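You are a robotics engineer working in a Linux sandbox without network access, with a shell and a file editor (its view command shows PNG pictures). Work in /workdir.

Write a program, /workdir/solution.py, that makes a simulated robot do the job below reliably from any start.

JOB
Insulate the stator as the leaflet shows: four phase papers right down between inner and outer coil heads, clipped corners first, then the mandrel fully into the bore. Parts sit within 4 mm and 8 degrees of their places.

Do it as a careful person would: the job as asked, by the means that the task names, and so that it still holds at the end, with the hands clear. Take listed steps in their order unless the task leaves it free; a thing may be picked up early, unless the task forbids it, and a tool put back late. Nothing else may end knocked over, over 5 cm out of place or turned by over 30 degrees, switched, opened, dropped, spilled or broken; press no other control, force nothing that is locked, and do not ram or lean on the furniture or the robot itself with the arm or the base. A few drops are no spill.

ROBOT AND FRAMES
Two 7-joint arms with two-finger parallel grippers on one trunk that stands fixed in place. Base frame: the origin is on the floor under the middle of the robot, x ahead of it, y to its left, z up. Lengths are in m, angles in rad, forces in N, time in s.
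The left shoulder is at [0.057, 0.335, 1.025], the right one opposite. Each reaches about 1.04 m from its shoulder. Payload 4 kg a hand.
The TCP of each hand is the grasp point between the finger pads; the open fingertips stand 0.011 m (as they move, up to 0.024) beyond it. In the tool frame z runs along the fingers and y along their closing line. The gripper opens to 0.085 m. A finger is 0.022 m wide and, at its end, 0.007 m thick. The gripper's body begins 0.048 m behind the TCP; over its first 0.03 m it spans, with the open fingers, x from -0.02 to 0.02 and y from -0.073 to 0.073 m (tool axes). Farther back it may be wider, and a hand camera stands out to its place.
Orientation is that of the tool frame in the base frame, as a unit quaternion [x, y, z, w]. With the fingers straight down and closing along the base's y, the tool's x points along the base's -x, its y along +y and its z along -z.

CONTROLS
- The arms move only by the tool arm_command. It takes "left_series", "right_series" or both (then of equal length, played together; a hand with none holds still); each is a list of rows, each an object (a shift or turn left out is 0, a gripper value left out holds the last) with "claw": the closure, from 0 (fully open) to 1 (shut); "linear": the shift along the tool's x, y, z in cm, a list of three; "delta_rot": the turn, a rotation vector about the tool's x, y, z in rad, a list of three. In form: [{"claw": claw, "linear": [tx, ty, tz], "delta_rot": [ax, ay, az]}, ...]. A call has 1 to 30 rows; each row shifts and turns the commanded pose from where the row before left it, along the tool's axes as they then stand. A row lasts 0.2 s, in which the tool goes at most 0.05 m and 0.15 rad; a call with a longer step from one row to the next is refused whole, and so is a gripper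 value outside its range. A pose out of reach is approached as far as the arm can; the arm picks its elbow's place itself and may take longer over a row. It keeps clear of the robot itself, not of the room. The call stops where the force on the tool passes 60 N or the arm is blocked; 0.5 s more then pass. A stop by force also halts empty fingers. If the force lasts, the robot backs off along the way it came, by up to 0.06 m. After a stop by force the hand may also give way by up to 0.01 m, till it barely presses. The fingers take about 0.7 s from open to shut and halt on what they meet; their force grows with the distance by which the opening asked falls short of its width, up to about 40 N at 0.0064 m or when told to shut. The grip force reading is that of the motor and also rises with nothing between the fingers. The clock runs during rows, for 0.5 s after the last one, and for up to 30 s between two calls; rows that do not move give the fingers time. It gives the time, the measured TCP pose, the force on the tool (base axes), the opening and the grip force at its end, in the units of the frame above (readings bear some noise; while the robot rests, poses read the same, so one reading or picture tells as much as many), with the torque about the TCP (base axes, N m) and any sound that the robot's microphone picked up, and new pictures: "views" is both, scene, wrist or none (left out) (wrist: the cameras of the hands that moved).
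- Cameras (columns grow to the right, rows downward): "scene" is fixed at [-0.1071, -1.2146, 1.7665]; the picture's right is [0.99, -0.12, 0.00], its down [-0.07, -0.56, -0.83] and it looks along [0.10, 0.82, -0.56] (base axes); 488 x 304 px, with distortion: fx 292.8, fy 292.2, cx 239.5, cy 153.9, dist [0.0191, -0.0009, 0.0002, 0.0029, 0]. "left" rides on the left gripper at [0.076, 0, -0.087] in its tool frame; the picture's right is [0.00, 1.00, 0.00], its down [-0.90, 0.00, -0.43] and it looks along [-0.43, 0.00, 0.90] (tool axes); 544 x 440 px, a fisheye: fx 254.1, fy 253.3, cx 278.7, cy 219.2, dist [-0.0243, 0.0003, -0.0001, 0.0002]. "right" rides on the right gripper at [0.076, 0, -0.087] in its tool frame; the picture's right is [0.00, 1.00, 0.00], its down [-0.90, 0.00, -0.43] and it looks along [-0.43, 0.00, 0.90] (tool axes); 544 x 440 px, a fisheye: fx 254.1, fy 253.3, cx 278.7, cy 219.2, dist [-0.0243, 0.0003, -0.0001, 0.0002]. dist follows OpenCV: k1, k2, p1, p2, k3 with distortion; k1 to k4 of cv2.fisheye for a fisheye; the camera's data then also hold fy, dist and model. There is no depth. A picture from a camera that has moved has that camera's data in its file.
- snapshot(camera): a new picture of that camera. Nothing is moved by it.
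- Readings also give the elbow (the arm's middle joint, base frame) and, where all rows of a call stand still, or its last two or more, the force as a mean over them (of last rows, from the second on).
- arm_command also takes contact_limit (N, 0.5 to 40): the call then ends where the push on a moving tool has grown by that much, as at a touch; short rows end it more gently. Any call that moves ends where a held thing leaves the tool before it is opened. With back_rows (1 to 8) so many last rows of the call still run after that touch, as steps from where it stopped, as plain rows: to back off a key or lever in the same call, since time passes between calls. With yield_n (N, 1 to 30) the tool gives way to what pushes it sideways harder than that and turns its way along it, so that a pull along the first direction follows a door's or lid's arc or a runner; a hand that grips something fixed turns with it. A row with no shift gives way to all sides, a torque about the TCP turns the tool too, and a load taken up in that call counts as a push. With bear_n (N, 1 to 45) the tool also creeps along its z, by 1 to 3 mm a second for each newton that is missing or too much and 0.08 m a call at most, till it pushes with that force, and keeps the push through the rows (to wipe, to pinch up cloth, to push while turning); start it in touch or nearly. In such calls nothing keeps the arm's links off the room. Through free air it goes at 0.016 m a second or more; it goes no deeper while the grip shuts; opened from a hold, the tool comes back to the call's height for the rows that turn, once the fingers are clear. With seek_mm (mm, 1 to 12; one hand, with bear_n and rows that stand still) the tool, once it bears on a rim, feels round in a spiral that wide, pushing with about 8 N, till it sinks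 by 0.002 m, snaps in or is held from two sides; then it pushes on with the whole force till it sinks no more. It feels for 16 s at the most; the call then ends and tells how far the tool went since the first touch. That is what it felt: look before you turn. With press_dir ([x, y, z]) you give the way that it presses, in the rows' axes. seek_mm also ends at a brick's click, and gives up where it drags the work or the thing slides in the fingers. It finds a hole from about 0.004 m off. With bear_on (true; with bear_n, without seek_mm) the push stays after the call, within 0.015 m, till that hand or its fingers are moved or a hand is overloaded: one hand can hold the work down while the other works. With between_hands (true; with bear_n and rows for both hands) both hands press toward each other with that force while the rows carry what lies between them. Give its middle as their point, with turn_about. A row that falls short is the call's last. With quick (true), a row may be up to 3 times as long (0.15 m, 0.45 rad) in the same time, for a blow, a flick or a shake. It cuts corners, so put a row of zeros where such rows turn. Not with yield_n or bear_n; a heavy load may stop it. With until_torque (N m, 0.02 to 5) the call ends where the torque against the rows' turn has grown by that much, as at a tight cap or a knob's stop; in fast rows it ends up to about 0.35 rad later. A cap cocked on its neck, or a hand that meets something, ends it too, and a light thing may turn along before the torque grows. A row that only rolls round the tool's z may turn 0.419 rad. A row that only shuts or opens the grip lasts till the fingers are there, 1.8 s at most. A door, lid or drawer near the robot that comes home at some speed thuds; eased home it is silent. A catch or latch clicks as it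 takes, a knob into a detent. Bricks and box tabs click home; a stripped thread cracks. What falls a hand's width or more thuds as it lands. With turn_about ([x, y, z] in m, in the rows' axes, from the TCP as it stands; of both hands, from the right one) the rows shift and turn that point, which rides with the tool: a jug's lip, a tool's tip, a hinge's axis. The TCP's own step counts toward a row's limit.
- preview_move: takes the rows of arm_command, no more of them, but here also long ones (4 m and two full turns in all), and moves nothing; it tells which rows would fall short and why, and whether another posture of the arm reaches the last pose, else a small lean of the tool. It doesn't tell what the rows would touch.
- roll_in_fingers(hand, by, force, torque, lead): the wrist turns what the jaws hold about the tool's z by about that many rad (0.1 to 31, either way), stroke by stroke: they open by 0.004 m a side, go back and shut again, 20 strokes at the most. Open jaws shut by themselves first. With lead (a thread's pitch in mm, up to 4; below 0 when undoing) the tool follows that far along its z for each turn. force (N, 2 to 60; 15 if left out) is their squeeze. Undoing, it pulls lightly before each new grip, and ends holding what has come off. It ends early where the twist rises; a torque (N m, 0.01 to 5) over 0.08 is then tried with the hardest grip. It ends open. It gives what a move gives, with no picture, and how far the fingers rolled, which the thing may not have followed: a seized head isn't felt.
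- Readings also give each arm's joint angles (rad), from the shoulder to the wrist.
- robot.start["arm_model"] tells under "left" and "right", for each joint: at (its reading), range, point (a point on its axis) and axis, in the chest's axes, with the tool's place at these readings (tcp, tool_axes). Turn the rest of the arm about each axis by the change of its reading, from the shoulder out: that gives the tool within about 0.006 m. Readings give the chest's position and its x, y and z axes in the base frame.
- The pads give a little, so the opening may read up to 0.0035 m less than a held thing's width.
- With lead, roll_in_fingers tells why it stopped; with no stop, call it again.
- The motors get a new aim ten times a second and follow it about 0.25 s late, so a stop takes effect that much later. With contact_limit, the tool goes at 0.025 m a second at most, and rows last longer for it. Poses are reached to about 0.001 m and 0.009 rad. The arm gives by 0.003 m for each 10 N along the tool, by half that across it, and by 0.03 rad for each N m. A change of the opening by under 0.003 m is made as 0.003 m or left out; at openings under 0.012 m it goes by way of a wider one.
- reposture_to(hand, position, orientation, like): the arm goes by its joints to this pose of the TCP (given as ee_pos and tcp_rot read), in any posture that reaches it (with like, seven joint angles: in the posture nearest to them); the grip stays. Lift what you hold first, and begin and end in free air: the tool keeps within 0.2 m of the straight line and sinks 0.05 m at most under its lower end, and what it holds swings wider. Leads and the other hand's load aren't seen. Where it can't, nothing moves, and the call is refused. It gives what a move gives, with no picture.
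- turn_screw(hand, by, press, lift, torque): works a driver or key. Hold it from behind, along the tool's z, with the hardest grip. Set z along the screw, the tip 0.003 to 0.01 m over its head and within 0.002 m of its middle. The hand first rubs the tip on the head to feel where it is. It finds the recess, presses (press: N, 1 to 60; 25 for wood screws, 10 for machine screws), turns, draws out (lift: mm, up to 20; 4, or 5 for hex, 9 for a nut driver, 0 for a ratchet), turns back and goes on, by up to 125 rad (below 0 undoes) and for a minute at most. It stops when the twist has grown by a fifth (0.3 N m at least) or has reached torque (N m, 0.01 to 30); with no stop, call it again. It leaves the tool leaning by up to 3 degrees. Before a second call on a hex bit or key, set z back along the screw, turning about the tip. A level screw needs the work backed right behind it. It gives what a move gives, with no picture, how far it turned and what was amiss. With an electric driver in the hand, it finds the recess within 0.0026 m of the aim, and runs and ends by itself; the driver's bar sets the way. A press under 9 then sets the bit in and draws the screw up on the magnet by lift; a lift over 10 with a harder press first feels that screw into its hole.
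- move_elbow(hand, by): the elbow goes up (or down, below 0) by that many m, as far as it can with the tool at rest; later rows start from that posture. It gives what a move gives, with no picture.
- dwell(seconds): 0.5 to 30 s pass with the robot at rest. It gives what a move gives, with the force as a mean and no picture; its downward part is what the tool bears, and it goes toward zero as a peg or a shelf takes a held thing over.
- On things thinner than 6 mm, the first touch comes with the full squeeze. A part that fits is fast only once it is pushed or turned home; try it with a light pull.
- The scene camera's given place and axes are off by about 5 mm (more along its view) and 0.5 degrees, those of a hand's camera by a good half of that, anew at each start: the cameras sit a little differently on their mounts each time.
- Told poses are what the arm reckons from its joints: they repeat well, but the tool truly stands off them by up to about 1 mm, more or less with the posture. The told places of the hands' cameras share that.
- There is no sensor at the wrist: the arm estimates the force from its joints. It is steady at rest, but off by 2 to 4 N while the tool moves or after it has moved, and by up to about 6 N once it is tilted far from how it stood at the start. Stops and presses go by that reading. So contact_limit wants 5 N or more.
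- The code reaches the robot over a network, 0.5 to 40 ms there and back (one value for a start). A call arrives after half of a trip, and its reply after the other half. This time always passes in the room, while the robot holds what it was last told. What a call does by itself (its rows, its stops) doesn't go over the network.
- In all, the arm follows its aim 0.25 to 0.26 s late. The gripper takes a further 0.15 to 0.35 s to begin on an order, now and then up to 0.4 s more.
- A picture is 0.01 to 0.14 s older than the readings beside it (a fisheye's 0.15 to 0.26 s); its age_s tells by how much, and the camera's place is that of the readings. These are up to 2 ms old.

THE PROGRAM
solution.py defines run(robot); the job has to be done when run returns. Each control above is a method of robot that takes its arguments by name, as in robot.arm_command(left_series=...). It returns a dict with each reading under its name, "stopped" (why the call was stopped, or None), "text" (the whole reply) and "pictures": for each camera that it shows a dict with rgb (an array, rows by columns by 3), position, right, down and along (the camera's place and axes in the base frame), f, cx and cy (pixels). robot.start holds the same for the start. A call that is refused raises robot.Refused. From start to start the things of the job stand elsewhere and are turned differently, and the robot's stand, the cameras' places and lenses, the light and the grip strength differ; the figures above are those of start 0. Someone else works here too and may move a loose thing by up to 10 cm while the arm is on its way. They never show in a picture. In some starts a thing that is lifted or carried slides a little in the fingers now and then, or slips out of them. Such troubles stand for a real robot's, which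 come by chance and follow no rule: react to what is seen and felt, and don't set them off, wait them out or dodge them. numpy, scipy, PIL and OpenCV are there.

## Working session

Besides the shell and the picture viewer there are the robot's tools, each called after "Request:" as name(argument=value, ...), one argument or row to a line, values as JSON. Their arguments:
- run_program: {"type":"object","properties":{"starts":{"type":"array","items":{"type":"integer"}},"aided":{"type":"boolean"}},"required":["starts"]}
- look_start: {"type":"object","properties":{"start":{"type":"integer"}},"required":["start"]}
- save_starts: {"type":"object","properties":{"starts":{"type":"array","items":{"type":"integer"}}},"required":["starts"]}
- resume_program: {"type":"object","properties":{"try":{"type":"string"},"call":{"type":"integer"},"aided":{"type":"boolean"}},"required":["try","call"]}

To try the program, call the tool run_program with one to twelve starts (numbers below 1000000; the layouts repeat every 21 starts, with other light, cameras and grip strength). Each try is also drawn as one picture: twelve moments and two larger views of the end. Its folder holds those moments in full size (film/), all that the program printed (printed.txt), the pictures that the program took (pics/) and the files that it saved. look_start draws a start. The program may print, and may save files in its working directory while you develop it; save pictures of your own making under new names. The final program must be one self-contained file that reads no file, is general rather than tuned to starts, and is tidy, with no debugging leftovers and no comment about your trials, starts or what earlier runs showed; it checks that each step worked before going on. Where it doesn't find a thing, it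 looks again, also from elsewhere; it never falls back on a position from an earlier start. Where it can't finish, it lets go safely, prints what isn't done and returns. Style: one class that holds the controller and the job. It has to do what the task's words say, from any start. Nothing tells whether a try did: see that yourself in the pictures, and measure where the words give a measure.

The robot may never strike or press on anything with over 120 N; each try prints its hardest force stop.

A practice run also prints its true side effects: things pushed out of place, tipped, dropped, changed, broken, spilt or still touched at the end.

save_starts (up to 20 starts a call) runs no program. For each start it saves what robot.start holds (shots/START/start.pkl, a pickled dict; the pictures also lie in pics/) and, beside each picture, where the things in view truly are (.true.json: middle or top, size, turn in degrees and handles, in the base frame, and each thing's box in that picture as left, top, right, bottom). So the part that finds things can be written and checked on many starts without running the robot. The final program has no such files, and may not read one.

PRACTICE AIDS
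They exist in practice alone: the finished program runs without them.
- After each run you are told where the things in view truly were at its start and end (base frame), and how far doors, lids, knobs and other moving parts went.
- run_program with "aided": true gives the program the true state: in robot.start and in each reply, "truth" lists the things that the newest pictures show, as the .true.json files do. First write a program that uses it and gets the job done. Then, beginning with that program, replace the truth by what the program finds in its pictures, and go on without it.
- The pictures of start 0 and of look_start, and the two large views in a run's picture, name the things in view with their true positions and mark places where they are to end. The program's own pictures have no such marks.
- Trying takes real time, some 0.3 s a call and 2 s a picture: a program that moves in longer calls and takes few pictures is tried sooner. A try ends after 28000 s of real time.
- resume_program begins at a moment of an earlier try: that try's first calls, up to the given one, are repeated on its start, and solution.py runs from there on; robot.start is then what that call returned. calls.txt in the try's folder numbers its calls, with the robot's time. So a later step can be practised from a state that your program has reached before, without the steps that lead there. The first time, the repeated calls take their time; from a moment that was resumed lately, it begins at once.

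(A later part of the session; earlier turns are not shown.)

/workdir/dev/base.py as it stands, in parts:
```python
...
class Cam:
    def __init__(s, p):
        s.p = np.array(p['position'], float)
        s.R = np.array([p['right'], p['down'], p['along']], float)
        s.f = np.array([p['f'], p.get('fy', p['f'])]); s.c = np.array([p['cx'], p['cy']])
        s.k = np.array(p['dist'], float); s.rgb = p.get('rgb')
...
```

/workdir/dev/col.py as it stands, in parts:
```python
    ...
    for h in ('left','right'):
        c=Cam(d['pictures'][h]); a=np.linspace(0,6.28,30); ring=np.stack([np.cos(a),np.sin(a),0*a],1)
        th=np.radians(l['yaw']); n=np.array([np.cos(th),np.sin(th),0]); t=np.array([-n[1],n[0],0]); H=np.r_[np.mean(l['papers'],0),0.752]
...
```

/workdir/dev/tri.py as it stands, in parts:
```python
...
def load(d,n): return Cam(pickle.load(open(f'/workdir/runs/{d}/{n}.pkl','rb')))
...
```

View /workdir/pics/b.png

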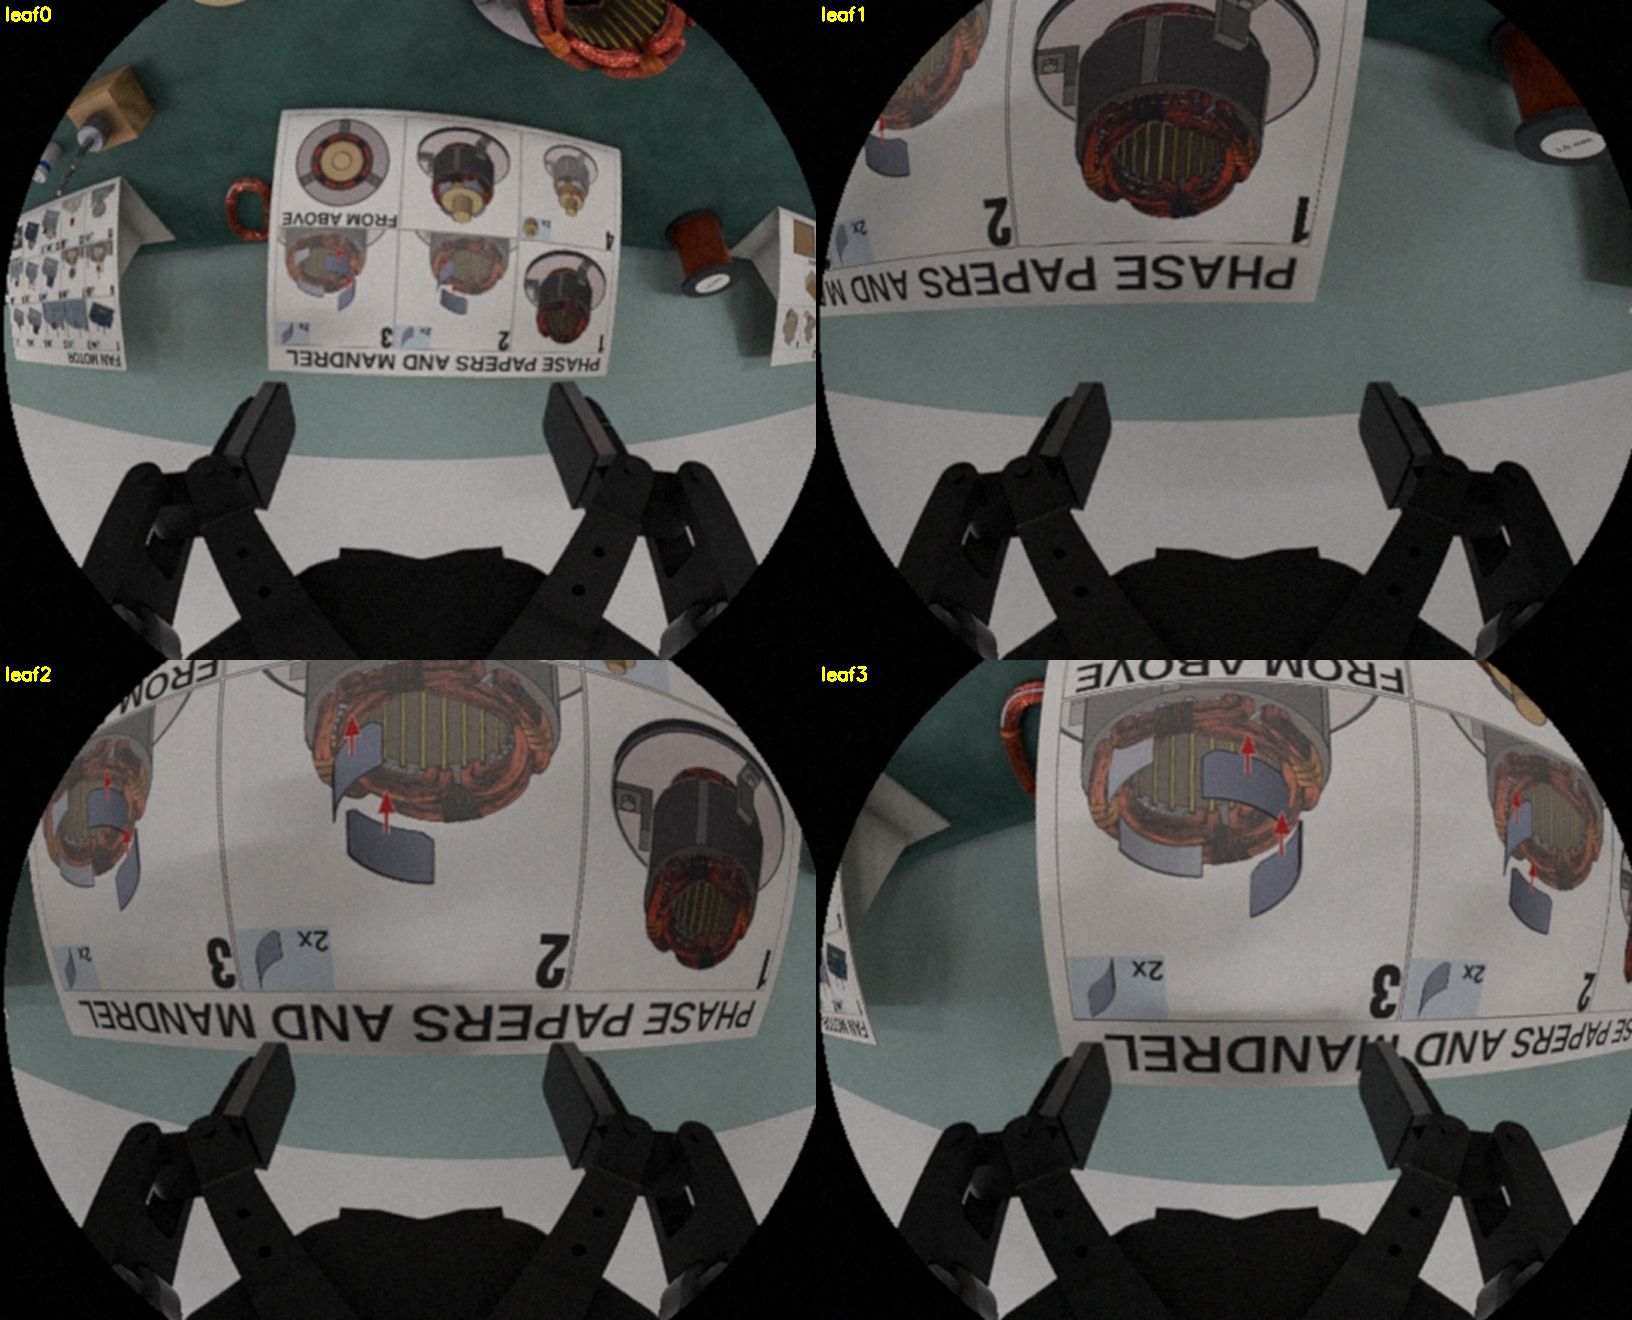

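```bash
mkdir -p /workdir/src && cd /workdir && cat > src/a_head.py <<'E'
"""Insulate a stator: four phase papers between the coil heads, then the mandrel into the bore.

Poses are 4 x 4 matrices in the base frame. A paper's frame lies at its centre of curvature, level
with its lower edge, with x through its middle. The mandrel's frame lies in the middle of its foot.
The stator's frame lies on the floor under its axis, with x through the gap opposite a clamp.
"""
import itertools
from types import SimpleNamespace

import cv2
import numpy as np
from numpy.linalg import inv, norm
from scipy.ndimage import gaussian_filter1d
from scipy.spatial.transform import Rotation

HANDS = ("left", "right")
UP = np.array([0.0, 0.0, 1.0])

# The arm and the hand.
UPPER_ARM, FOREARM, WRIST_TO_TCP = 0.421, 0.314, 0.3095
REACH = 0.722
FINGER_WIDTH, FINGER_TIP = 0.022, 0.0236
CAMERA = np.array([0.076, 0.0, -0.087])
HAND_BALLS = np.array([[0, 0, 0.005, 0.02], [0, 0.025, -0.045, 0.03], [0, -0.025, -0.045, 0.03],
                       [0, 0, -0.09, 0.048], [0, 0, -0.14, 0.05], [0, 0, -0.2, 0.05],
                       [0.085, 0, -0.1, 0.025], [-0.055, 0, -0.105, 0.028]])

# The parts: heights above the floor, radii and sizes.
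BENCH, PLATE_TOP, CORE_TOP, COIL_TOP = 0.74, 0.752, 0.846, 0.866
PLATE_RADIUS, CORE_RADIUS, BORE_RADIUS = 0.097, 0.066, 0.040
PAPER_RADIUS, PAPER_HEIGHT, PAPER_SPAN, PAPER_CLIP = 0.05, 0.036, np.radians(30), 0.006
HOLDER_TOP, RIB_TOP, HOLDER_HALF = 0.752, 0.764, (0.082, 0.04)
HOLDER_SLOTS = -0.1055 + 0.04 * np.arange(4)
MANDREL_STEPS = ((0.039, 0.0, 0.05), (0.046, 0.05, 0.063), (0.0215, 0.063, 0.107))
MANDREL_SEAT = COIL_TOP - 0.05
GAPS = {"far": 0.0, "right": -np.pi / 2, "near": np.pi, "left": np.pi / 2}

# Mixes of red, green and blue in which a part stands out from what lies behind it.
PAPER_MIX, WOOD_MIX, CREAM_MIX = (-0.3, 0, 1), (1, -0.5, -0.5), (0, 1, -0.7)
GREY_MIX, COPPER_MIX, YELLOW_MIX = (1 / 3, 1 / 3, 1 / 3), (1, -1, 0), (0, 1, -1)


class StatorJob:
    """The controller of both arms and the job itself."""

    def __init__(self, robot):
        self.robot = robot
        self.state = robot.start
        self.aim = {hand: self.pose(hand) for hand in HANDS}
        chest = np.array(self.state["chest position"])
        self.shoulder = {hand: chest + self.state["arm_model"][hand]["point"][1] for hand in HANDS}
        self.active = None
        self.surveyed = set()
        # What is believed of the stator (x, y, yaw) and of both cameras' mounts, and how firmly.
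        self.belief = np.zeros(15)
        self.firmness = np.diag(np.r_[1, 1, 1, np.tile([0.002] * 3 + [0.005] * 3, 2)] ** -2.0)
        self.holder = None
        self.mandrel = None
        self.papers = {}
        self.todo = list(GAPS) + ["mandrel"]

    # ---------------------------------------------------------------- geometry

    @staticmethod
    def frame(shift=(0, 0, 0), turn=(0, 0, 0)):
        """The pose with this position and rotation vector."""
        pose = np.eye(4)
        pose[:3, :3] = cv2.Rodrigues(np.array(turn, float))[0]
        pose[:3, 3] = shift
        return pose

    @classmethod
    def upright(cls, x, y, z, yaw=0.0):
        return cls.frame((x, y, z), (0, 0, yaw))

    @classmethod
    def raised(cls, pose, height):
        return cls.frame(height * UP) @ pose

    @classmethod
    def fingers_down(cls, heading, lean=0.0):
        """Tool axes with the camera looking toward heading and the wrist leaning that way."""
        return cls.frame(turn=heading * UP) @ cls.frame(turn=(0, np.pi + lean, 0))

    @staticmethod
    def placed(pose, points):
        return np.asarray(points, float) @ pose[:3, :3].T + pose[:3, 3]

    @staticmethod
    def polar(radius, angle, z):
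        return np.stack(np.broadcast_arrays(radius * np.cos(angle), radius * np.sin(angle), z), -1)

    @staticmethod
    def turn_of(pose):
        return Rotation.from_matrix(pose[:3, :3]).as_rotvec()

    @classmethod
    def apart(cls, first, second):
        """The distance and the angle between two poses."""
        step = inv(first) @ second
        return norm(step[:3, 3]), norm(cls.turn_of(step))

    @classmethod
    def between(cls, first, second, share):
        step = inv(first) @ second
        return first @ cls.frame(share * step[:3, 3], share * cls.turn_of(step))

    @property
    def stator(self):
        return self.upright(*self.belief[:2], 0, self.belief[2])

    def seat(self, gap):
        """The pose in which a paper is to end."""
        return self.stator @ self.upright(0, 0, CORE_TOP, GAPS[gap])

E
cat > src/c_vision.py <<'E'
    # ---------------------------------------------------------------- pictures

    def view_of(self, hand, picture):
        """A hand camera's picture with its geometry and a mask of what the gripper leaves clear."""
        told = np.eye(4)
        told[:3] = np.transpose([picture[key] for key in ("right", "down", "along", "position")])
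        rgb = cv2.GaussianBlur(picture["rgb"].astype(np.float32), (0, 0), 0.7)
        view = SimpleNamespace(hand=hand, rgb=rgb, told=told, tool=self.pose(hand), drift=np.zeros(3),
                               focal=np.array([picture["f"], picture["fy"]]), dist=picture["dist"],
                               centre=np.array([picture["cx"], picture["cy"]]))
        view.eye = self.eye_of(view, self.belief, view.drift)
        half = self.state[hand + "_width"] / 2
        tip = FINGER_TIP + 0.003 - 7 * half ** 2
        finger = itertools.product((-0.014, 0.014), (half - 0.002, half + 0.013), (-0.035, tip))
        link = [(x, y, z) for x in (-0.02, 0.022) for y, z in
                ((half, tip - 0.045), (half + 0.03, tip - 0.04), (0.085, -0.06), (0, -0.048), (0, -0.08))]
        side = np.array([list(finger) + link[:2], link])
        side[0, 8:] = side[0, :2]
        size = np.array(rgb.shape[1::-1])
        gripper = self.draw(view, self.placed(view.tool, np.r_[side, side * (1, -1, 1)]), (0, 0), size)
        rows, columns = np.indices(gripper.shape)
        inside = np.hypot(columns - view.centre[0], rows - view.centre[1]) < 1.03 * view.focal[0]
        view.clear = (inside & (gripper == 0) & (rows < 350)).astype(np.float32)
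        return view

    def look(self, hand):
        self.state = self.robot.dwell(seconds=0.5)
        return self.view_of(hand, self.robot.snapshot(camera=hand)["pictures"][hand])

    def eye_of(self, view, belief, drift):
        """The camera's pose, corrected for its mount and for the arm's error in this posture."""
        mount = belief[3:].reshape(2, 6)[HANDS.index(view.hand)]
        return self.frame(drift) @ view.told @ self.frame(mount[:3], mount[3:])

    @staticmethod
    def project(view, points):
        ray = (points - view.eye[:3, 3]) @ view.eye[:3, :3]
        off = np.hypot(ray[..., 0], ray[..., 1]) + 1e-12
        angle = np.arctan2(off, ray[..., 2])
        bent = angle * np.polyval([*view.dist[3::-1], 1], angle ** 2)
        return ray[..., :2] * (bent / off)[..., None] * view.focal + view.centre

    @staticmethod
    def sample(image, pixels):
        pixels = pixels.astype(np.float32)
        return cv2.remap(image, pixels[..., 0], pixels[..., 1], cv2.INTER_LINEAR)

    def draw(self, view, pieces, corner, size):
        """How much of each pixel in a window the convex pieces cover."""
        canvas = np.zeros((4 * size[1], 4 * size[0]), np.uint8)
        for piece in self.project(view, pieces):
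            points = np.round(((piece - corner) * 4 + 1.5) * 16).astype(np.int32)
            cv2.fillConvexPoly(canvas, cv2.convexHull(points), 255, cv2.LINE_8, 4)
        return cv2.resize(canvas, tuple(size), interpolation=cv2.INTER_AREA).astype(np.float32) / 255

    # ---------------------------------------------------------------- finding things

    def spot(self, view, mask, height, template, around, reach, yaws=(0.0,), cell=0.003):
        """Slide a flat template over a colour mask mapped onto a level; give its best score and pose."""
        steps = np.arange(-reach, reach, cell)
        x, y = np.meshgrid(around[0] + steps, around[1] + steps, indexing="ij")
        pixels = self.project(view, np.stack([x, y, np.full_like(x, height)], -1))
        clear = self.sample(view.clear, pixels)
        seen = self.sample(mask.astype(np.float32), pixels) * clear
        near = np.arange(-int(0.12 / cell), int(0.12 / cell) + 1) * cell
        u, v = np.meshgrid(near, near, indexing="ij")
        best = (0.0, None)
        for yaw in yaws:
            shares = []
            for zone in template(u * np.cos(yaw) + v * np.sin(yaw), v * np.cos(yaw) - u * np.sin(yaw)):
                kernel = (zone / zone.sum()).astype(np.float32)
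                part, whole = (cv2.filter2D(layer, -1, kernel, borderType=cv2.BORDER_CONSTANT)
                               for layer in (seen, clear))
                shares.append(part / np.maximum(whole, 0.7))
            score = shares[0] - shares[1]
            at = np.unravel_index(score.argmax(), score.shape)
            if score[at] > best[0]:
                best = (float(score[at]), self.upright(x[at], y[at], 0, yaw))
        return best

    def match(self, views, mix, pieces, pose, pivot, spread, scales=(4, 2, 1)):
        """Shift and turn a part about pivot until its drawn outline agrees with the pictures.

        spread tells how far it may plausibly lie off along and about the pivot's axes. The result
        holds the pose, the part's contrast to its background and the likeness (at most 1).
        """
        free = np.flatnonzero(spread)
        spread = np.array(spread, float)[free]
        steps = np.where(free < 3, 0.0005, 0.015)

        def moved(values):
            change = np.zeros(6)
            change[free] = values
            return pivot @ self.frame(change[:3], change[3:]) @ inv(pivot) @ pose

        values = np.zeros(len(free))
        contrast = likeness = 0.0
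        for scale in scales:
            windows = [self.window(view, mix, self.placed(moved(values), pieces), scale) for view in views]
            windows = [window for window in windows if window]
            if not windows:
                break
            seen = np.concatenate([window.seen for window in windows])

            def drawn(at):
                return np.concatenate([window.draw(self.placed(moved(at), pieces)) for window in windows])

            for _ in range(8):
                model = drawn(values)
                contrast = seen @ model / (model @ model + 1e-6)
                likeness = contrast * norm(model) / (norm(seen) + 1e-6)
                slopes = [(drawn(values + step) - drawn(values - step)) / (2 * step.sum())
                          for step in np.diag(steps)]
                slopes = np.transpose([max(contrast, 10.0) * slope for slope in slopes] + [model])
                rest = seen - contrast * model
                trust = 1 / (np.mean(rest ** 2) * 12 * (1 + scale ** 2) + 1e-6)
                prior = np.r_[spread ** -2, 1e-6]
                change = np.linalg.solve(trust * slopes.T @ slopes + np.diag(prior),
                                         trust * slopes.T @ rest - prior * np.r_[values, 0])[:-1]
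                values += change
                if np.all(np.abs(change) < 0.1 * scale * steps):
                    break
        return SimpleNamespace(pose=moved(values), contrast=contrast, likeness=likeness)

    def window(self, view, mix, pieces, scale):
        """The band-passed pixels around a part's outline, and a way to draw the part just so."""
        pixels = self.project(view, pieces).reshape(-1, 2)
        low = np.maximum(pixels.min(0) - 7 * scale - 4, 0).astype(int)
        high = np.minimum(pixels.max(0) + 7 * scale + 4, view.clear.shape[::-1]).astype(int)
        if np.any(high - low < 8):
            return None
        box = np.s_[low[1]:high[1], low[0]:high[0]]
        clear = view.clear[box]
        cover = (self.draw(view, pieces, low, high - low) > 0.2).astype(np.uint8)
        brush = cv2.getStructuringElement(cv2.MORPH_ELLIPSE, (6 * scale + 5,) * 2)
        used = (cv2.morphologyEx(cover, cv2.MORPH_GRADIENT, brush) > 0) & (clear > 0)
        if np.sum(cover * clear) < 15 or not used.any():
            return None
        widths = (0.7 * scale, 2.5 * scale + 1)
        weights = [cv2.GaussianBlur(clear, (0, 0), width)[used] for width in widths]

        def band(image):
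            fine, coarse = (cv2.GaussianBlur(image * clear, (0, 0), width)[used] / weight
                            for width, weight in zip(widths, weights))
            return (fine - coarse).astype(float)

        def draw(at):
            return band(cv2.GaussianBlur(self.draw(view, at, low, high - low), (0, 0), 1.1))

        return SimpleNamespace(seen=band(view.rgb[box] @ np.float32(mix)), draw=draw)

    def paper_pieces(self, hidden=0.0):
        """A paper as convex pieces, without so much of its lower part."""
        clip = PAPER_CLIP / PAPER_RADIUS
        angles = np.r_[-PAPER_SPAN, np.linspace(clip - PAPER_SPAN, PAPER_SPAN - clip, 9), PAPER_SPAN]
        lower = np.maximum(np.r_[PAPER_CLIP, np.zeros(9), PAPER_CLIP], hidden)
        ribs = np.stack([self.polar(PAPER_RADIUS + side, angles, z)
                         for side in (-0.0004, 0.0004) for z in (lower, PAPER_HEIGHT)], 1)
        return np.concatenate([ribs[:-1], ribs[1:]], 1)

    def mandrel_pieces(self):
        angles = np.linspace(0, 2 * np.pi, 48, endpoint=False)
        return np.array([np.r_[self.polar(radius, angles, low), self.polar(radius, angles, high)]
                         for radius, low, high in MANDREL_STEPS])

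    @staticmethod
    def holder_pieces():
        cuts = np.linspace(-HOLDER_HALF[0], HOLDER_HALF[0], 5)
        return np.array([list(itertools.product(ends, (-HOLDER_HALF[1], 0, HOLDER_HALF[1]),
                                                (HOLDER_TOP - 0.005, HOLDER_TOP)))
                         for ends in zip(cuts, cuts[1:])])

    def spot_stator(self, view, around, reach, cell=0.003):
        """The ring of copper coil heads."""
        def ring(u, v):
            radius = np.hypot(u, v)
            return abs(radius - 0.049) < 0.008, (radius < 0.028) | (abs(radius - 0.076) < 0.006)

        red, green, _ = view.rgb.transpose(2, 0, 1)
        return self.spot(view, (red > 1.55 * green) & (red > 40), COIL_TOP - 0.003, ring, around, reach,
                         cell=cell)

    def spot_holder(self, view):
        """The wooden board with the papers, or None."""
        def board(u, v):
            beyond = np.maximum(abs(u) - HOLDER_HALF[0], abs(v) - HOLDER_HALF[1])
            return beyond < -0.002, abs(beyond - 0.01) < 0.007

        red, green, blue = view.rgb.transpose(2, 0, 1)
        wood = (red > 1.1 * green) & (red < 1.7 * green) & (blue < 0.75 * red) & (red > 25)
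        score, rough = self.spot(view, wood, HOLDER_TOP, board, self.belief, 0.5,
                                 np.radians(np.arange(-90, 90, 6)))
        if score < 0.5:
            return None
        return self.match([view], WOOD_MIX, self.holder_pieces(), rough, rough,
                          (0.01, 0.01, 0, 0, 0, 0.1), (3, 1)).pose

    def spot_mandrel(self, view):
        """The cream mandrel standing on the bench, or None."""
        def disc(u, v):
            radius = np.hypot(u, v)
            return radius < 0.042, abs(radius - 0.068) < 0.008

        red, green, blue = view.rgb.transpose(2, 0, 1)
        cream = (red > 1.04 * green) & (red < 1.33 * green) & (blue < 0.8 * red) & (red > 70)
        score, rough = self.spot(view, cream, BENCH + 0.055, disc, self.belief, 0.45)
        if score < 0.5:
            return None
        rough = self.raised(rough, BENCH)
        return self.match([view], CREAM_MIX, self.mandrel_pieces(), rough, rough, (0.01, 0.01, 0, 0, 0, 0))

    # ---------------------------------------------------------------- measuring the stator

    def stator_marks(self, eye):
        """Edges and lines of the stator that show from eye, in its own frame.

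        Each set is (colour mix, is it a line, points, points next along it, points on its bright side).
        """
        def radius_at(points, z):
            crossing = points + (eye - points) * ((z - points[:, 2]) / (eye[2] - points[:, 2]))[:, None]
            return norm(crossing[:, :2], axis=1)

        def coil_outline(angles):
            outward = eye[0] * np.cos(angles) + eye[1] * np.sin(angles) - 0.0589
            across, up = 0.002 * (eye[2] - 0.8561), -0.008 * outward
            length = np.hypot(across, up)
            return self.polar(0.0589 + 0.002 * across / length, angles, 0.8561 + 0.008 * up / length)

        def shown(mix, line, points, along, bright, visible):
            return mix, line, points[visible], along[visible], bright[visible]

        quarters = np.arange(4)[:, None] * np.pi / 2
        a = np.radians(np.arange(0, 360, 4.0))
        rim = self.polar(PLATE_RADIUS, a, PLATE_TOP)
        marks = [shown(GREY_MIX, False, rim, self.polar(PLATE_RADIUS, a + 0.01, PLATE_TOP),
                       self.polar(PLATE_RADIUS - 0.002, a, PLATE_TOP),
                       np.min([radius_at(rim, z) for z in (0.775, 0.81, CORE_TOP, COIL_TOP)], 0) > 0.07)]
        a = (quarters + np.radians(np.r_[-32:-13:3, 14:33:3])).ravel()
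        marks.append(shown(COPPER_MIX, False, coil_outline(a), coil_outline(a + 0.01),
                           self.polar(0.0589, a, 0.8561), radius_at(coil_outline(a), 0.864) > 0.053))
        a, z = (grid.ravel() for grid in np.meshgrid(np.radians(np.arange(7.5, 360, 15)),
                                                     (0.838, 0.832, 0.826, 0.818)))
        slots = self.polar(BORE_RADIUS, a, z)
        facing = (BORE_RADIUS - eye[0] * np.cos(a) - eye[1] * np.sin(a)) / norm(eye - slots, axis=1)
        marks.append(shown(YELLOW_MIX, True, slots, slots + 0.001 * UP, self.polar(BORE_RADIUS, a + 0.02, z),
                           (radius_at(slots, COIL_TOP) < BORE_RADIUS) & (facing > 0.2)))
        for side in (1, -1):
            a, r = (grid.ravel() for grid in np.meshgrid(quarters + np.pi / 4 + side * 0.1775,
                                                         (0.053, 0.055, 0.057)))
            marks.append((YELLOW_MIX, False, self.polar(r, a, COIL_TOP), self.polar(r + 0.001, a, COIL_TOP),
                          self.polar(r, a - side * 0.02, COIL_TOP)))
        return marks

    def trace(self, view, mix, line, points, along, bright, reach):
        """Search across each mark for its edge or line; give directions, offsets and weights."""
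        at = self.project(view, points)
        tangent = self.project(view, along) - at
        tangent /= norm(tangent, axis=1)[:, None]
        normal = tangent[:, ::-1] * (-1, 1)
        normal *= np.sign(np.sum((self.project(view, bright) - at) * normal, 1))[:, None]
        reach = min(reach, 4) if line else reach
        steps = np.arange(-reach - 3, reach + 3.01, 0.5)
        image = view.rgb @ np.float32(mix)
        profile = np.mean([self.sample(image, (at + k * tangent)[:, None] + normal[:, None] * steps[:, None])
                           for k in (-1, 0, 1)], 0)
        answer = (-20 * gaussian_filter1d(profile, 3, order=2) if line
                  else 4 * gaussian_filter1d(profile, 1.6, order=1))[:, 5:-5]
        steps, each = steps[5:-5], np.arange(len(at))
        best = (answer * np.exp(-0.5 * (steps / reach) ** 2))[:, 1:-1].argmax(1) + 1
        climb = np.sign(answer[each, best + 1] - answer[each, best - 1]).astype(int)
        best = np.clip(best + climb * (answer[each, best + climb] > answer[each, best]), 1, len(steps) - 2)
        before, peak, after = (answer[each, best + k] for k in (-1, 0, 1))
        offset = steps[best] + 0.25 * (before - after) / np.minimum(before - 2 * peak + after, -1e-6)
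        found = (peak >= before) & (peak >= after) & (peak > 3)
        found &= self.sample(view.clear, at[None])[0] > 0.99
        return normal, offset * found, found * np.clip(peak / 15, 0, 1)

    def measure_stator(self, view, drift=(0, 0, 0)):
        """Refine the stator's pose, the camera's mount and the view's drift; tell whether it fitted."""
        def pixels(values, points):
            view.eye = self.eye_of(view, values[:15], values[15:])
            return self.project(view, self.placed(self.upright(*values[:2], 0, values[2]), points))

        prior = np.zeros((18, 18))
        prior[:15, :15], prior[15:, 15:] = self.firmness, np.eye(3) / 0.0006 ** 2
        expected, values = np.r_[self.belief, 0, 0, 0], np.r_[self.belief, drift]
        for reach in (8, 6, 4, 3, 2.5, 2.5):
            stator = self.upright(*values[:2], 0, values[2])
            view.eye = self.eye_of(view, values[:15], values[15:])
            marks = [mark for mark in self.stator_marks((inv(stator) @ view.eye)[:3, 3]) if len(mark[2])]
            traces = [self.trace(view, mix, line, *(self.placed(stator, p) for p in sets), reach)
                      for mix, line, *sets in marks]
            normal, offset, weight = (np.concatenate(part) for part in zip(*traces))
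            points = np.concatenate([mark[2] for mark in marks])
            now = pixels(values, points)
            slopes = np.transpose([np.sum((pixels(values + step, points) - now) * normal, 1) / 1e-5
                                   for step in 1e-5 * np.eye(18)])
            change = np.zeros(18)
            for _ in range(8):
                trust = weight / (1 + ((offset - slopes @ change) / max(0.6, reach / 4)) ** 2)
                firmness = slopes.T @ (slopes * trust[:, None]) + prior
                change = np.linalg.solve(firmness, slopes.T @ (trust * offset) + prior @ (expected - values))
            values += change
        agreeing = np.sum((weight > 0) & (abs(offset) < 0.8))
        fitted = agreeing > max(35, 0.5 * np.sum(weight > 0))
        view.quality = (int(agreeing), int(np.sum(weight > 0)), len(weight))
        if fitted:
            self.belief, view.drift = values[:15], values[15:]
            self.firmness = inv(inv(firmness)[:15, :15])
        view.eye = self.eye_of(view, self.belief, view.drift)
        return fitted

    def stator_yaw(self, views):
        """The tapes on the coil heads give the yaw within a quarter turn; the three clamps settle it."""
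        angles = np.radians(np.arange(0, 360, 1.0))

        def profile(view, centre, mix, radii, z):
            points = self.placed(centre, self.polar(np.array(radii)[:, None], angles, z))
            return self.sample(view.rgb @ np.float32(mix), self.project(view, points)).mean(0)

        tapes = sum(profile(view, centre, YELLOW_MIX, (0.052, 0.054, 0.056), COIL_TOP) for view, centre in views)
        tapes = np.convolve(np.tile(tapes.reshape(4, 90).sum(0), 3), np.ones(21), "same")[90:180]
        yaw = int(tapes.argmax()) - 45
        plate = sum(profile(view, centre, GREY_MIX, (0.08, 0.085, 0.09), PLATE_TOP + 0.006) for view, centre in views)
        plate = np.convolve(np.tile(plate.reshape(3, 120).sum(0), 3), np.ones(11), "same")[120:240]
        return np.radians(min(yaw + 90 * np.arange(-1, 3), key=lambda at: plate[(at + 180) % 120]))

E
cat > dev/t1.py <<'E'
import sys,pickle,time,numpy as np,cv2,types
np.set_printoptions(suppress=True,linewidth=200,precision=4,legacy='1.25')
src=open('/workdir/src/a_head.py').read()+'''
    def pose(self, hand):
        return self.frame(self.state[hand + "_ee_pos"], Rotation.from_quat(self.state[hand + "_tcp_rot"]).as_rotvec())
'''+open('/workdir/src/c_vision.py').read()
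exec(src)
def job(s=0): return StatorJob(types.SimpleNamespace(start=pickle.load(open(f'/workdir/shots/{s}/start.pkl','rb'))))
def old(j,run,name,hand,width=0.085):
    p=pickle.load(open(f'/workdir/runs/{run}_start0/{name}.pkl','rb'))
    T=np.eye(4);T[:3]=np.transpose([p[k] for k in ('right','down','along','position')])
    s0=pickle.load(open('/workdir/shots/0/start.pkl','rb'));j.state=s0;p0=s0['pictures'][hand]
    T0=np.eye(4);T0[:3]=np.transpose([p0[k] for k in ('right','down','along','position')])
    tool=T@inv(T0)@j.pose(hand)
    j.state={hand+'_ee_pos':tool[:3,3],hand+'_tcp_rot':Rotation.from_matrix(tool[:3,:3]).as_quat(),hand+'_width':width}
    return j.view_of(hand,p)
def overlay(j,v,shapes=(),sc=2,crop=None):
    im=cv2.resize((v.rgb*(0.5+0.5*v.clear[...,None])+(1-v.clear[...,None])*(40,0,0)).clip(0,255).astype(np.uint8)[...,::-1],None,fx=sc,fy=sc,interpolation=cv2.INTER_CUBIC)
    for P in shapes:
        m=np.zeros(im.shape[:2],np.uint8)
        for q in j.project(v,P): cv2.fillConvexPoly(m,cv2.convexHull(np.round(((q+.5)*sc-.5)*16).astype(np.int32)),255,8,4)
        cv2.drawContours(im,cv2.findContours(m,cv2.RETR_LIST,cv2.CHAIN_APPROX_NONE)[0],-1,(0,255,0),1)
    if crop: im=im[crop[1]*sc:crop[3]*sc,crop[0]*sc:crop[2]*sc]
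    return im
def sheet(ims,cols,out='/workdir/pics/a.png'):
    H=max(i.shape[0] for i in ims);W=max(i.shape[1] for i in ims)
    ims=[np.pad(i,((0,H-i.shape[0]),(0,W-i.shape[1]),(0,0))) for i in ims]
    while len(ims)%cols: ims.append(np.zeros_like(ims[0]))
    cv2.imwrite(out,np.vstack([np.hstack(ims[i:i+cols]) for i in range(0,len(ims),cols)]))
E
cat > dev/t2.py <<'E'
exec(open('/workdir/dev/t1.py').read())
j=job(); j.belief[:3]=0.669,-0.02,0
for run,n,h,w in [('006','h0','left',0.0016),('009','c3','left',0.0016),('009','c0','left',0.0016),('009','d0','left',0.0128),('009','c1','left',0.0016),('009','c2','left',0.0016),('009','d1','left',0.0128),('009','d2','left',0.0128),('004','st2','right',.085),('005','st1','right',.085),('005','st3','right',.085),('005','st4','right',.085)]:
    v=old(j,run,n,h,w); t=time.time(); sc,c=j.spot_stator(v,j.belief,0.13,0.002); yaw=j.stator_yaw([(v,c)])
    t1=time.time(); ok=j.measure_stator(v); print(n,round(sc,2),c[:2,3],np.degrees(yaw).round(),ok,v.quality,j.belief[:3],(j.belief[3:]*1000).round(1),(v.drift*1000).round(1),round(t1-t,2),round(time.time()-t1,2))
ims=[]
for n,w in [('a0',.021),('a1',.021),('a2',.021),('a3',.021)]:
    v=old(j,'009',n,'left',w); t=time.time(); H=j.spot_holder(v); print(n,H[:2,3],np.degrees(j.turn_of(H)[2]),time.time()-t)
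    S=[j.placed(H,j.holder_pieces())]
    for flip in (np.pi,0):
      for k in range(4):
        P=H@j.upright(0,0,0,flip)@j.upright(HOLDER_SLOTS[k],0,HOLDER_TOP); t=time.time()
        m=j.match([v],PAPER_MIX,j.paper_pieces(0.012),P,P@j.frame((0.047,0,0.01)),(0.002,0.002,0,0,0,0.03),(2,1))
        print('   ',k,j.placed(m.pose,[0.0467,0,0.018]),np.degrees(j.turn_of(m.pose)[2]).round(1),round(m.contrast),round(m.likeness,2),round(time.time()-t,2))
        if m.contrast>30 and not flip: S.append(j.placed(m.pose,j.paper_pieces(0.012)))
    ims.append(overlay(j,v,S,2,(70,60,500,400)))
v=old(j,'009','m0','right'); m=j.spot_mandrel(v); print(m); ims.append(overlay(j,v,[j.placed(m.pose,j.mandrel_pieces())],2,(70,60,500,400)))
v=old(j,'009','m1','right',0.042); P=j.upright(0.641,-0.289,0.897); m=j.match([v],CREAM_MIX,j.mandrel_pieces(),P,v.tool,(0.004,0.001,0.004,0.01,0.04,0)); print(m); ims.append(overlay(j,v,[j.placed(m.pose,j.mandrel_pieces())],2,(70,60,500,400)))
sheet(ims,2)
E
python3 dev/t2.py
```

```text
h0 0.9 [ 0.675 -0.016] -1.0 True (140, 146, 169) [ 0.6737 -0.02    0.0012] [-0.   0.6 -1.2  0.3  5.9  2.8  0.   0.   0.   0.   0.   0. ] [-0.   0.   0.1] 0.01 0.02
c3 0.68 [ 0.6737 -0.024 ] 0.0 True (84, 88, 156) [ 0.6708 -0.0197 -0.0003] [-0.4  2.9 -0.1 -0.3  5.4  4.   0.   0.   0.   0.   0.   0. ] [ 0.1  0.1 -0. ] 0.01 0.02
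c0 0.72 [ 0.6748 -0.0217] -1.0 True (90, 94, 158) [ 0.671  -0.0195 -0.0007] [-0.5  3.2 -0.4 -0.1  5.2  2.8  0.   0.   0.   0.   0.   0. ] [-0.3  0.   0.3] 0.01 0.02
d0 0.83 [ 0.673  -0.0235] 0.0 True (93, 95, 160) [ 0.6711 -0.0195 -0.0011] [-0.5  3.2 -0.5 -0.1  5.1  2.5  0.   0.   0.   0.   0.   0. ] [-0.2  0.1  0.2] 0.01 0.02
c1 0.69 [ 0.6651 -0.0235] 1.0 True (126, 130, 168) [ 0.6708 -0.0192  0.0002] [-0.5  3.5 -0.5 -0.1  4.5  0.8  0.   0.   0.   0.   0.   0. ] [ 0.2 -0.   0.1] 0.01 0.02
c2 0.53 [ 0.6708 -0.0152] 85.0 True (67, 69, 161) [ 0.6708 -0.0191  0.0008] [-0.6  3.6 -0.5 -0.2  4.8  0.3  0.   0.   0.   0.   0.   0. ] [-0.1 -0.3 -0.1] 0.01 0.02
d1 0.79 [ 0.6648 -0.0211] 3.0 True (130, 134, 168) [ 0.6708 -0.019   0.0011] [-0.6  3.6 -0.5 -0.2  4.5 -0.1  0.   0.   0.   0.   0.   0. ] [ 0.1 -0.1  0. ] 0.01 0.02
d2 0.66 [ 0.6708 -0.015 ] 178.0 True (65, 69, 159) [ 0.6708 -0.019   0.0012] [-0.6  3.7 -0.5 -0.2  4.6 -0.1  0.   0.   0.   0.   0.   0. ] [-0.1 -0.2 -0.2] 0.01 0.02
st2 0.92 [ 0.6648 -0.019 ] 0.0 True (144, 153, 163) [ 0.6707 -0.019   0.0004] [-0.6  3.7 -0.5 -0.3  4.4  0.5 -0.4  2.3  1.3 -1.4  3.1 -0.3] [ 0.2 -0.  -0. ] 0.01 0.02
st1 0.87 [ 0.6687 -0.019 ] 0.0 True (138, 153, 155) [ 0.6707 -0.019   0.0001] [-0.5  3.7 -0.5 -0.3  4.3  0.8 -0.4  2.2  1.3 -1.1  3.7 -0.3] [-0.1  0.  -0.1] 0.01 0.02
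st3 0.9 [ 0.6687 -0.021 ] 180.0 True (99, 112, 151) [ 0.6707 -0.019   0.0003] [-0.5  3.7 -0.5 -0.3  4.4  0.6 -0.6  2.2  1.3 -1.1  4.  -0.3] [ 0.  -0.2 -0. ] 0.01 0.02
st4 0.91 [ 0.6647 -0.023 ] 0.0 True (150, 166, 172) [ 0.6706 -0.019  -0.0002] [-0.5  3.8 -0.5 -0.3  4.3  1.  -0.7  2.1  1.3 -0.7  4.  -0.2] [ 0.3 -0.4 -0.2] 0.01 0.02
a0 [0.5819 0.1841] -24.16448717814496 0.4390418529510498
    0 [0.6358 0.1595 0.77  ] 155.7 7 0.22 0.02
    1 [0.6   0.176 0.77 ] 155.8 5 0.07 0.02
    2 [0.5623 0.1934 0.77  ] 155.9 5 0.09 0.02
    3 [0.5251 0.2095 0.77  ] 155.8 7 0.13 0.02
    0 [0.5289 0.2072 0.77  ] -24.5 95 0.95 0.01
    1 [0.5661 0.1913 0.77  ] -24.0 76 0.9 0.02
    2 [0.6024 0.175  0.77  ] -23.5 75 0.86 0.01
    3 [0.6319 0.1619 0.77  ] -23.0 22 0.62 0.02
a1 [0.5817 0.1842] -24.138094714038512 0.42754411697387695
    0 [0.6355 0.1601 0.77  ] 155.7 -2 -0.05 0.01
    1 [0.5974 0.1763 0.77  ] 156.2 6 0.11 0.02
    2 [0.5618 0.1939 0.77  ] 156.8 12 0.19 0.02
    3 [0.5259 0.2099 0.77  ] 155.9 -1 -0.04 0.01
    0 [0.5264 0.2088 0.77  ] -23.6 16 0.45 0.02
    1 [0.5646 0.1913 0.77  ] -23.4 58 0.83 0.02
    2 [0.6017 0.1748 0.77  ] -24.2 72 0.92 0.02
    3 [0.6399 0.1581 0.77  ] -23.8 16 0.41 0.02
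a2 [ 0.9779 -0.3417] -59.96556292760953 0.4310472011566162
    0 [ 1.0073 -0.3926  0.77  ] 120.0 0 0.0 0.0
    1 [ 0.9873 -0.358   0.77  ] 120.0 0 0.0 0.0
    2 [ 0.9672 -0.3234  0.77  ] 120.0 5 0.08 0.0
    3 [ 0.947  -0.2888  0.77  ] 120.0 4 0.06 0.01
    0 [ 0.9482 -0.291   0.77  ] -60.0 4 0.06 0.01
    1 [ 0.9684 -0.3255  0.77  ] -60.0 7 0.1 0.01
    2 [ 0.9885 -0.3601  0.77  ] -60.0 0 0.0 0.0
    3 [ 1.0085 -0.3947  0.77  ] -60.0 0 0.0 0.0
a3 [0.5821 0.1842] -24.131556971688397 0.49104952812194824
    0 [0.6345 0.1608 0.77  ] 156.1 4 0.07 0.02
    1 [0.5975 0.1774 0.77  ] 155.9 7 0.11 0.02
    2 [0.562  0.1934 0.77  ] 155.4 18 0.3 0.02
    3 [0.5257 0.2098 0.77  ] 155.6 11 0.26 0.02
    0 [0.5272 0.2082 0.77  ] -24.0 42 0.86 0.01
    1 [0.5642 0.1914 0.77  ] -24.1 56 0.86 0.02
    2 [0.6009 0.1751 0.77  ] -24.3 59 0.87 0.02
    3 [0.6388 0.1591 0.77  ] -23.2 90 0.93 0.01
namespace(pose=array([[ 1.    ,  0.    ,  0.    ,  0.6404],
       [ 0.    ,  1.    ,  0.    , -0.2885],
       [ 0.    ,  0.    ,  1.    ,  0.74  ],
       [ 0.    ,  0.    ,  0.    ,  1.    ]]), contrast=38.942682196845645, likeness=0.9173143726774883)
namespace(pose=array([[ 1.    , -0.0002,  0.0053,  0.6401],
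       [-0.    ,  0.9993,  0.0363, -0.2915],
       [-0.0053, -0.0363,  0.9993,  0.8954],
       [ 0.    ,  0.    ,  0.    ,  1.    ]]), contrast=33.496425126539414, likeness=0.9453645618940283)
```

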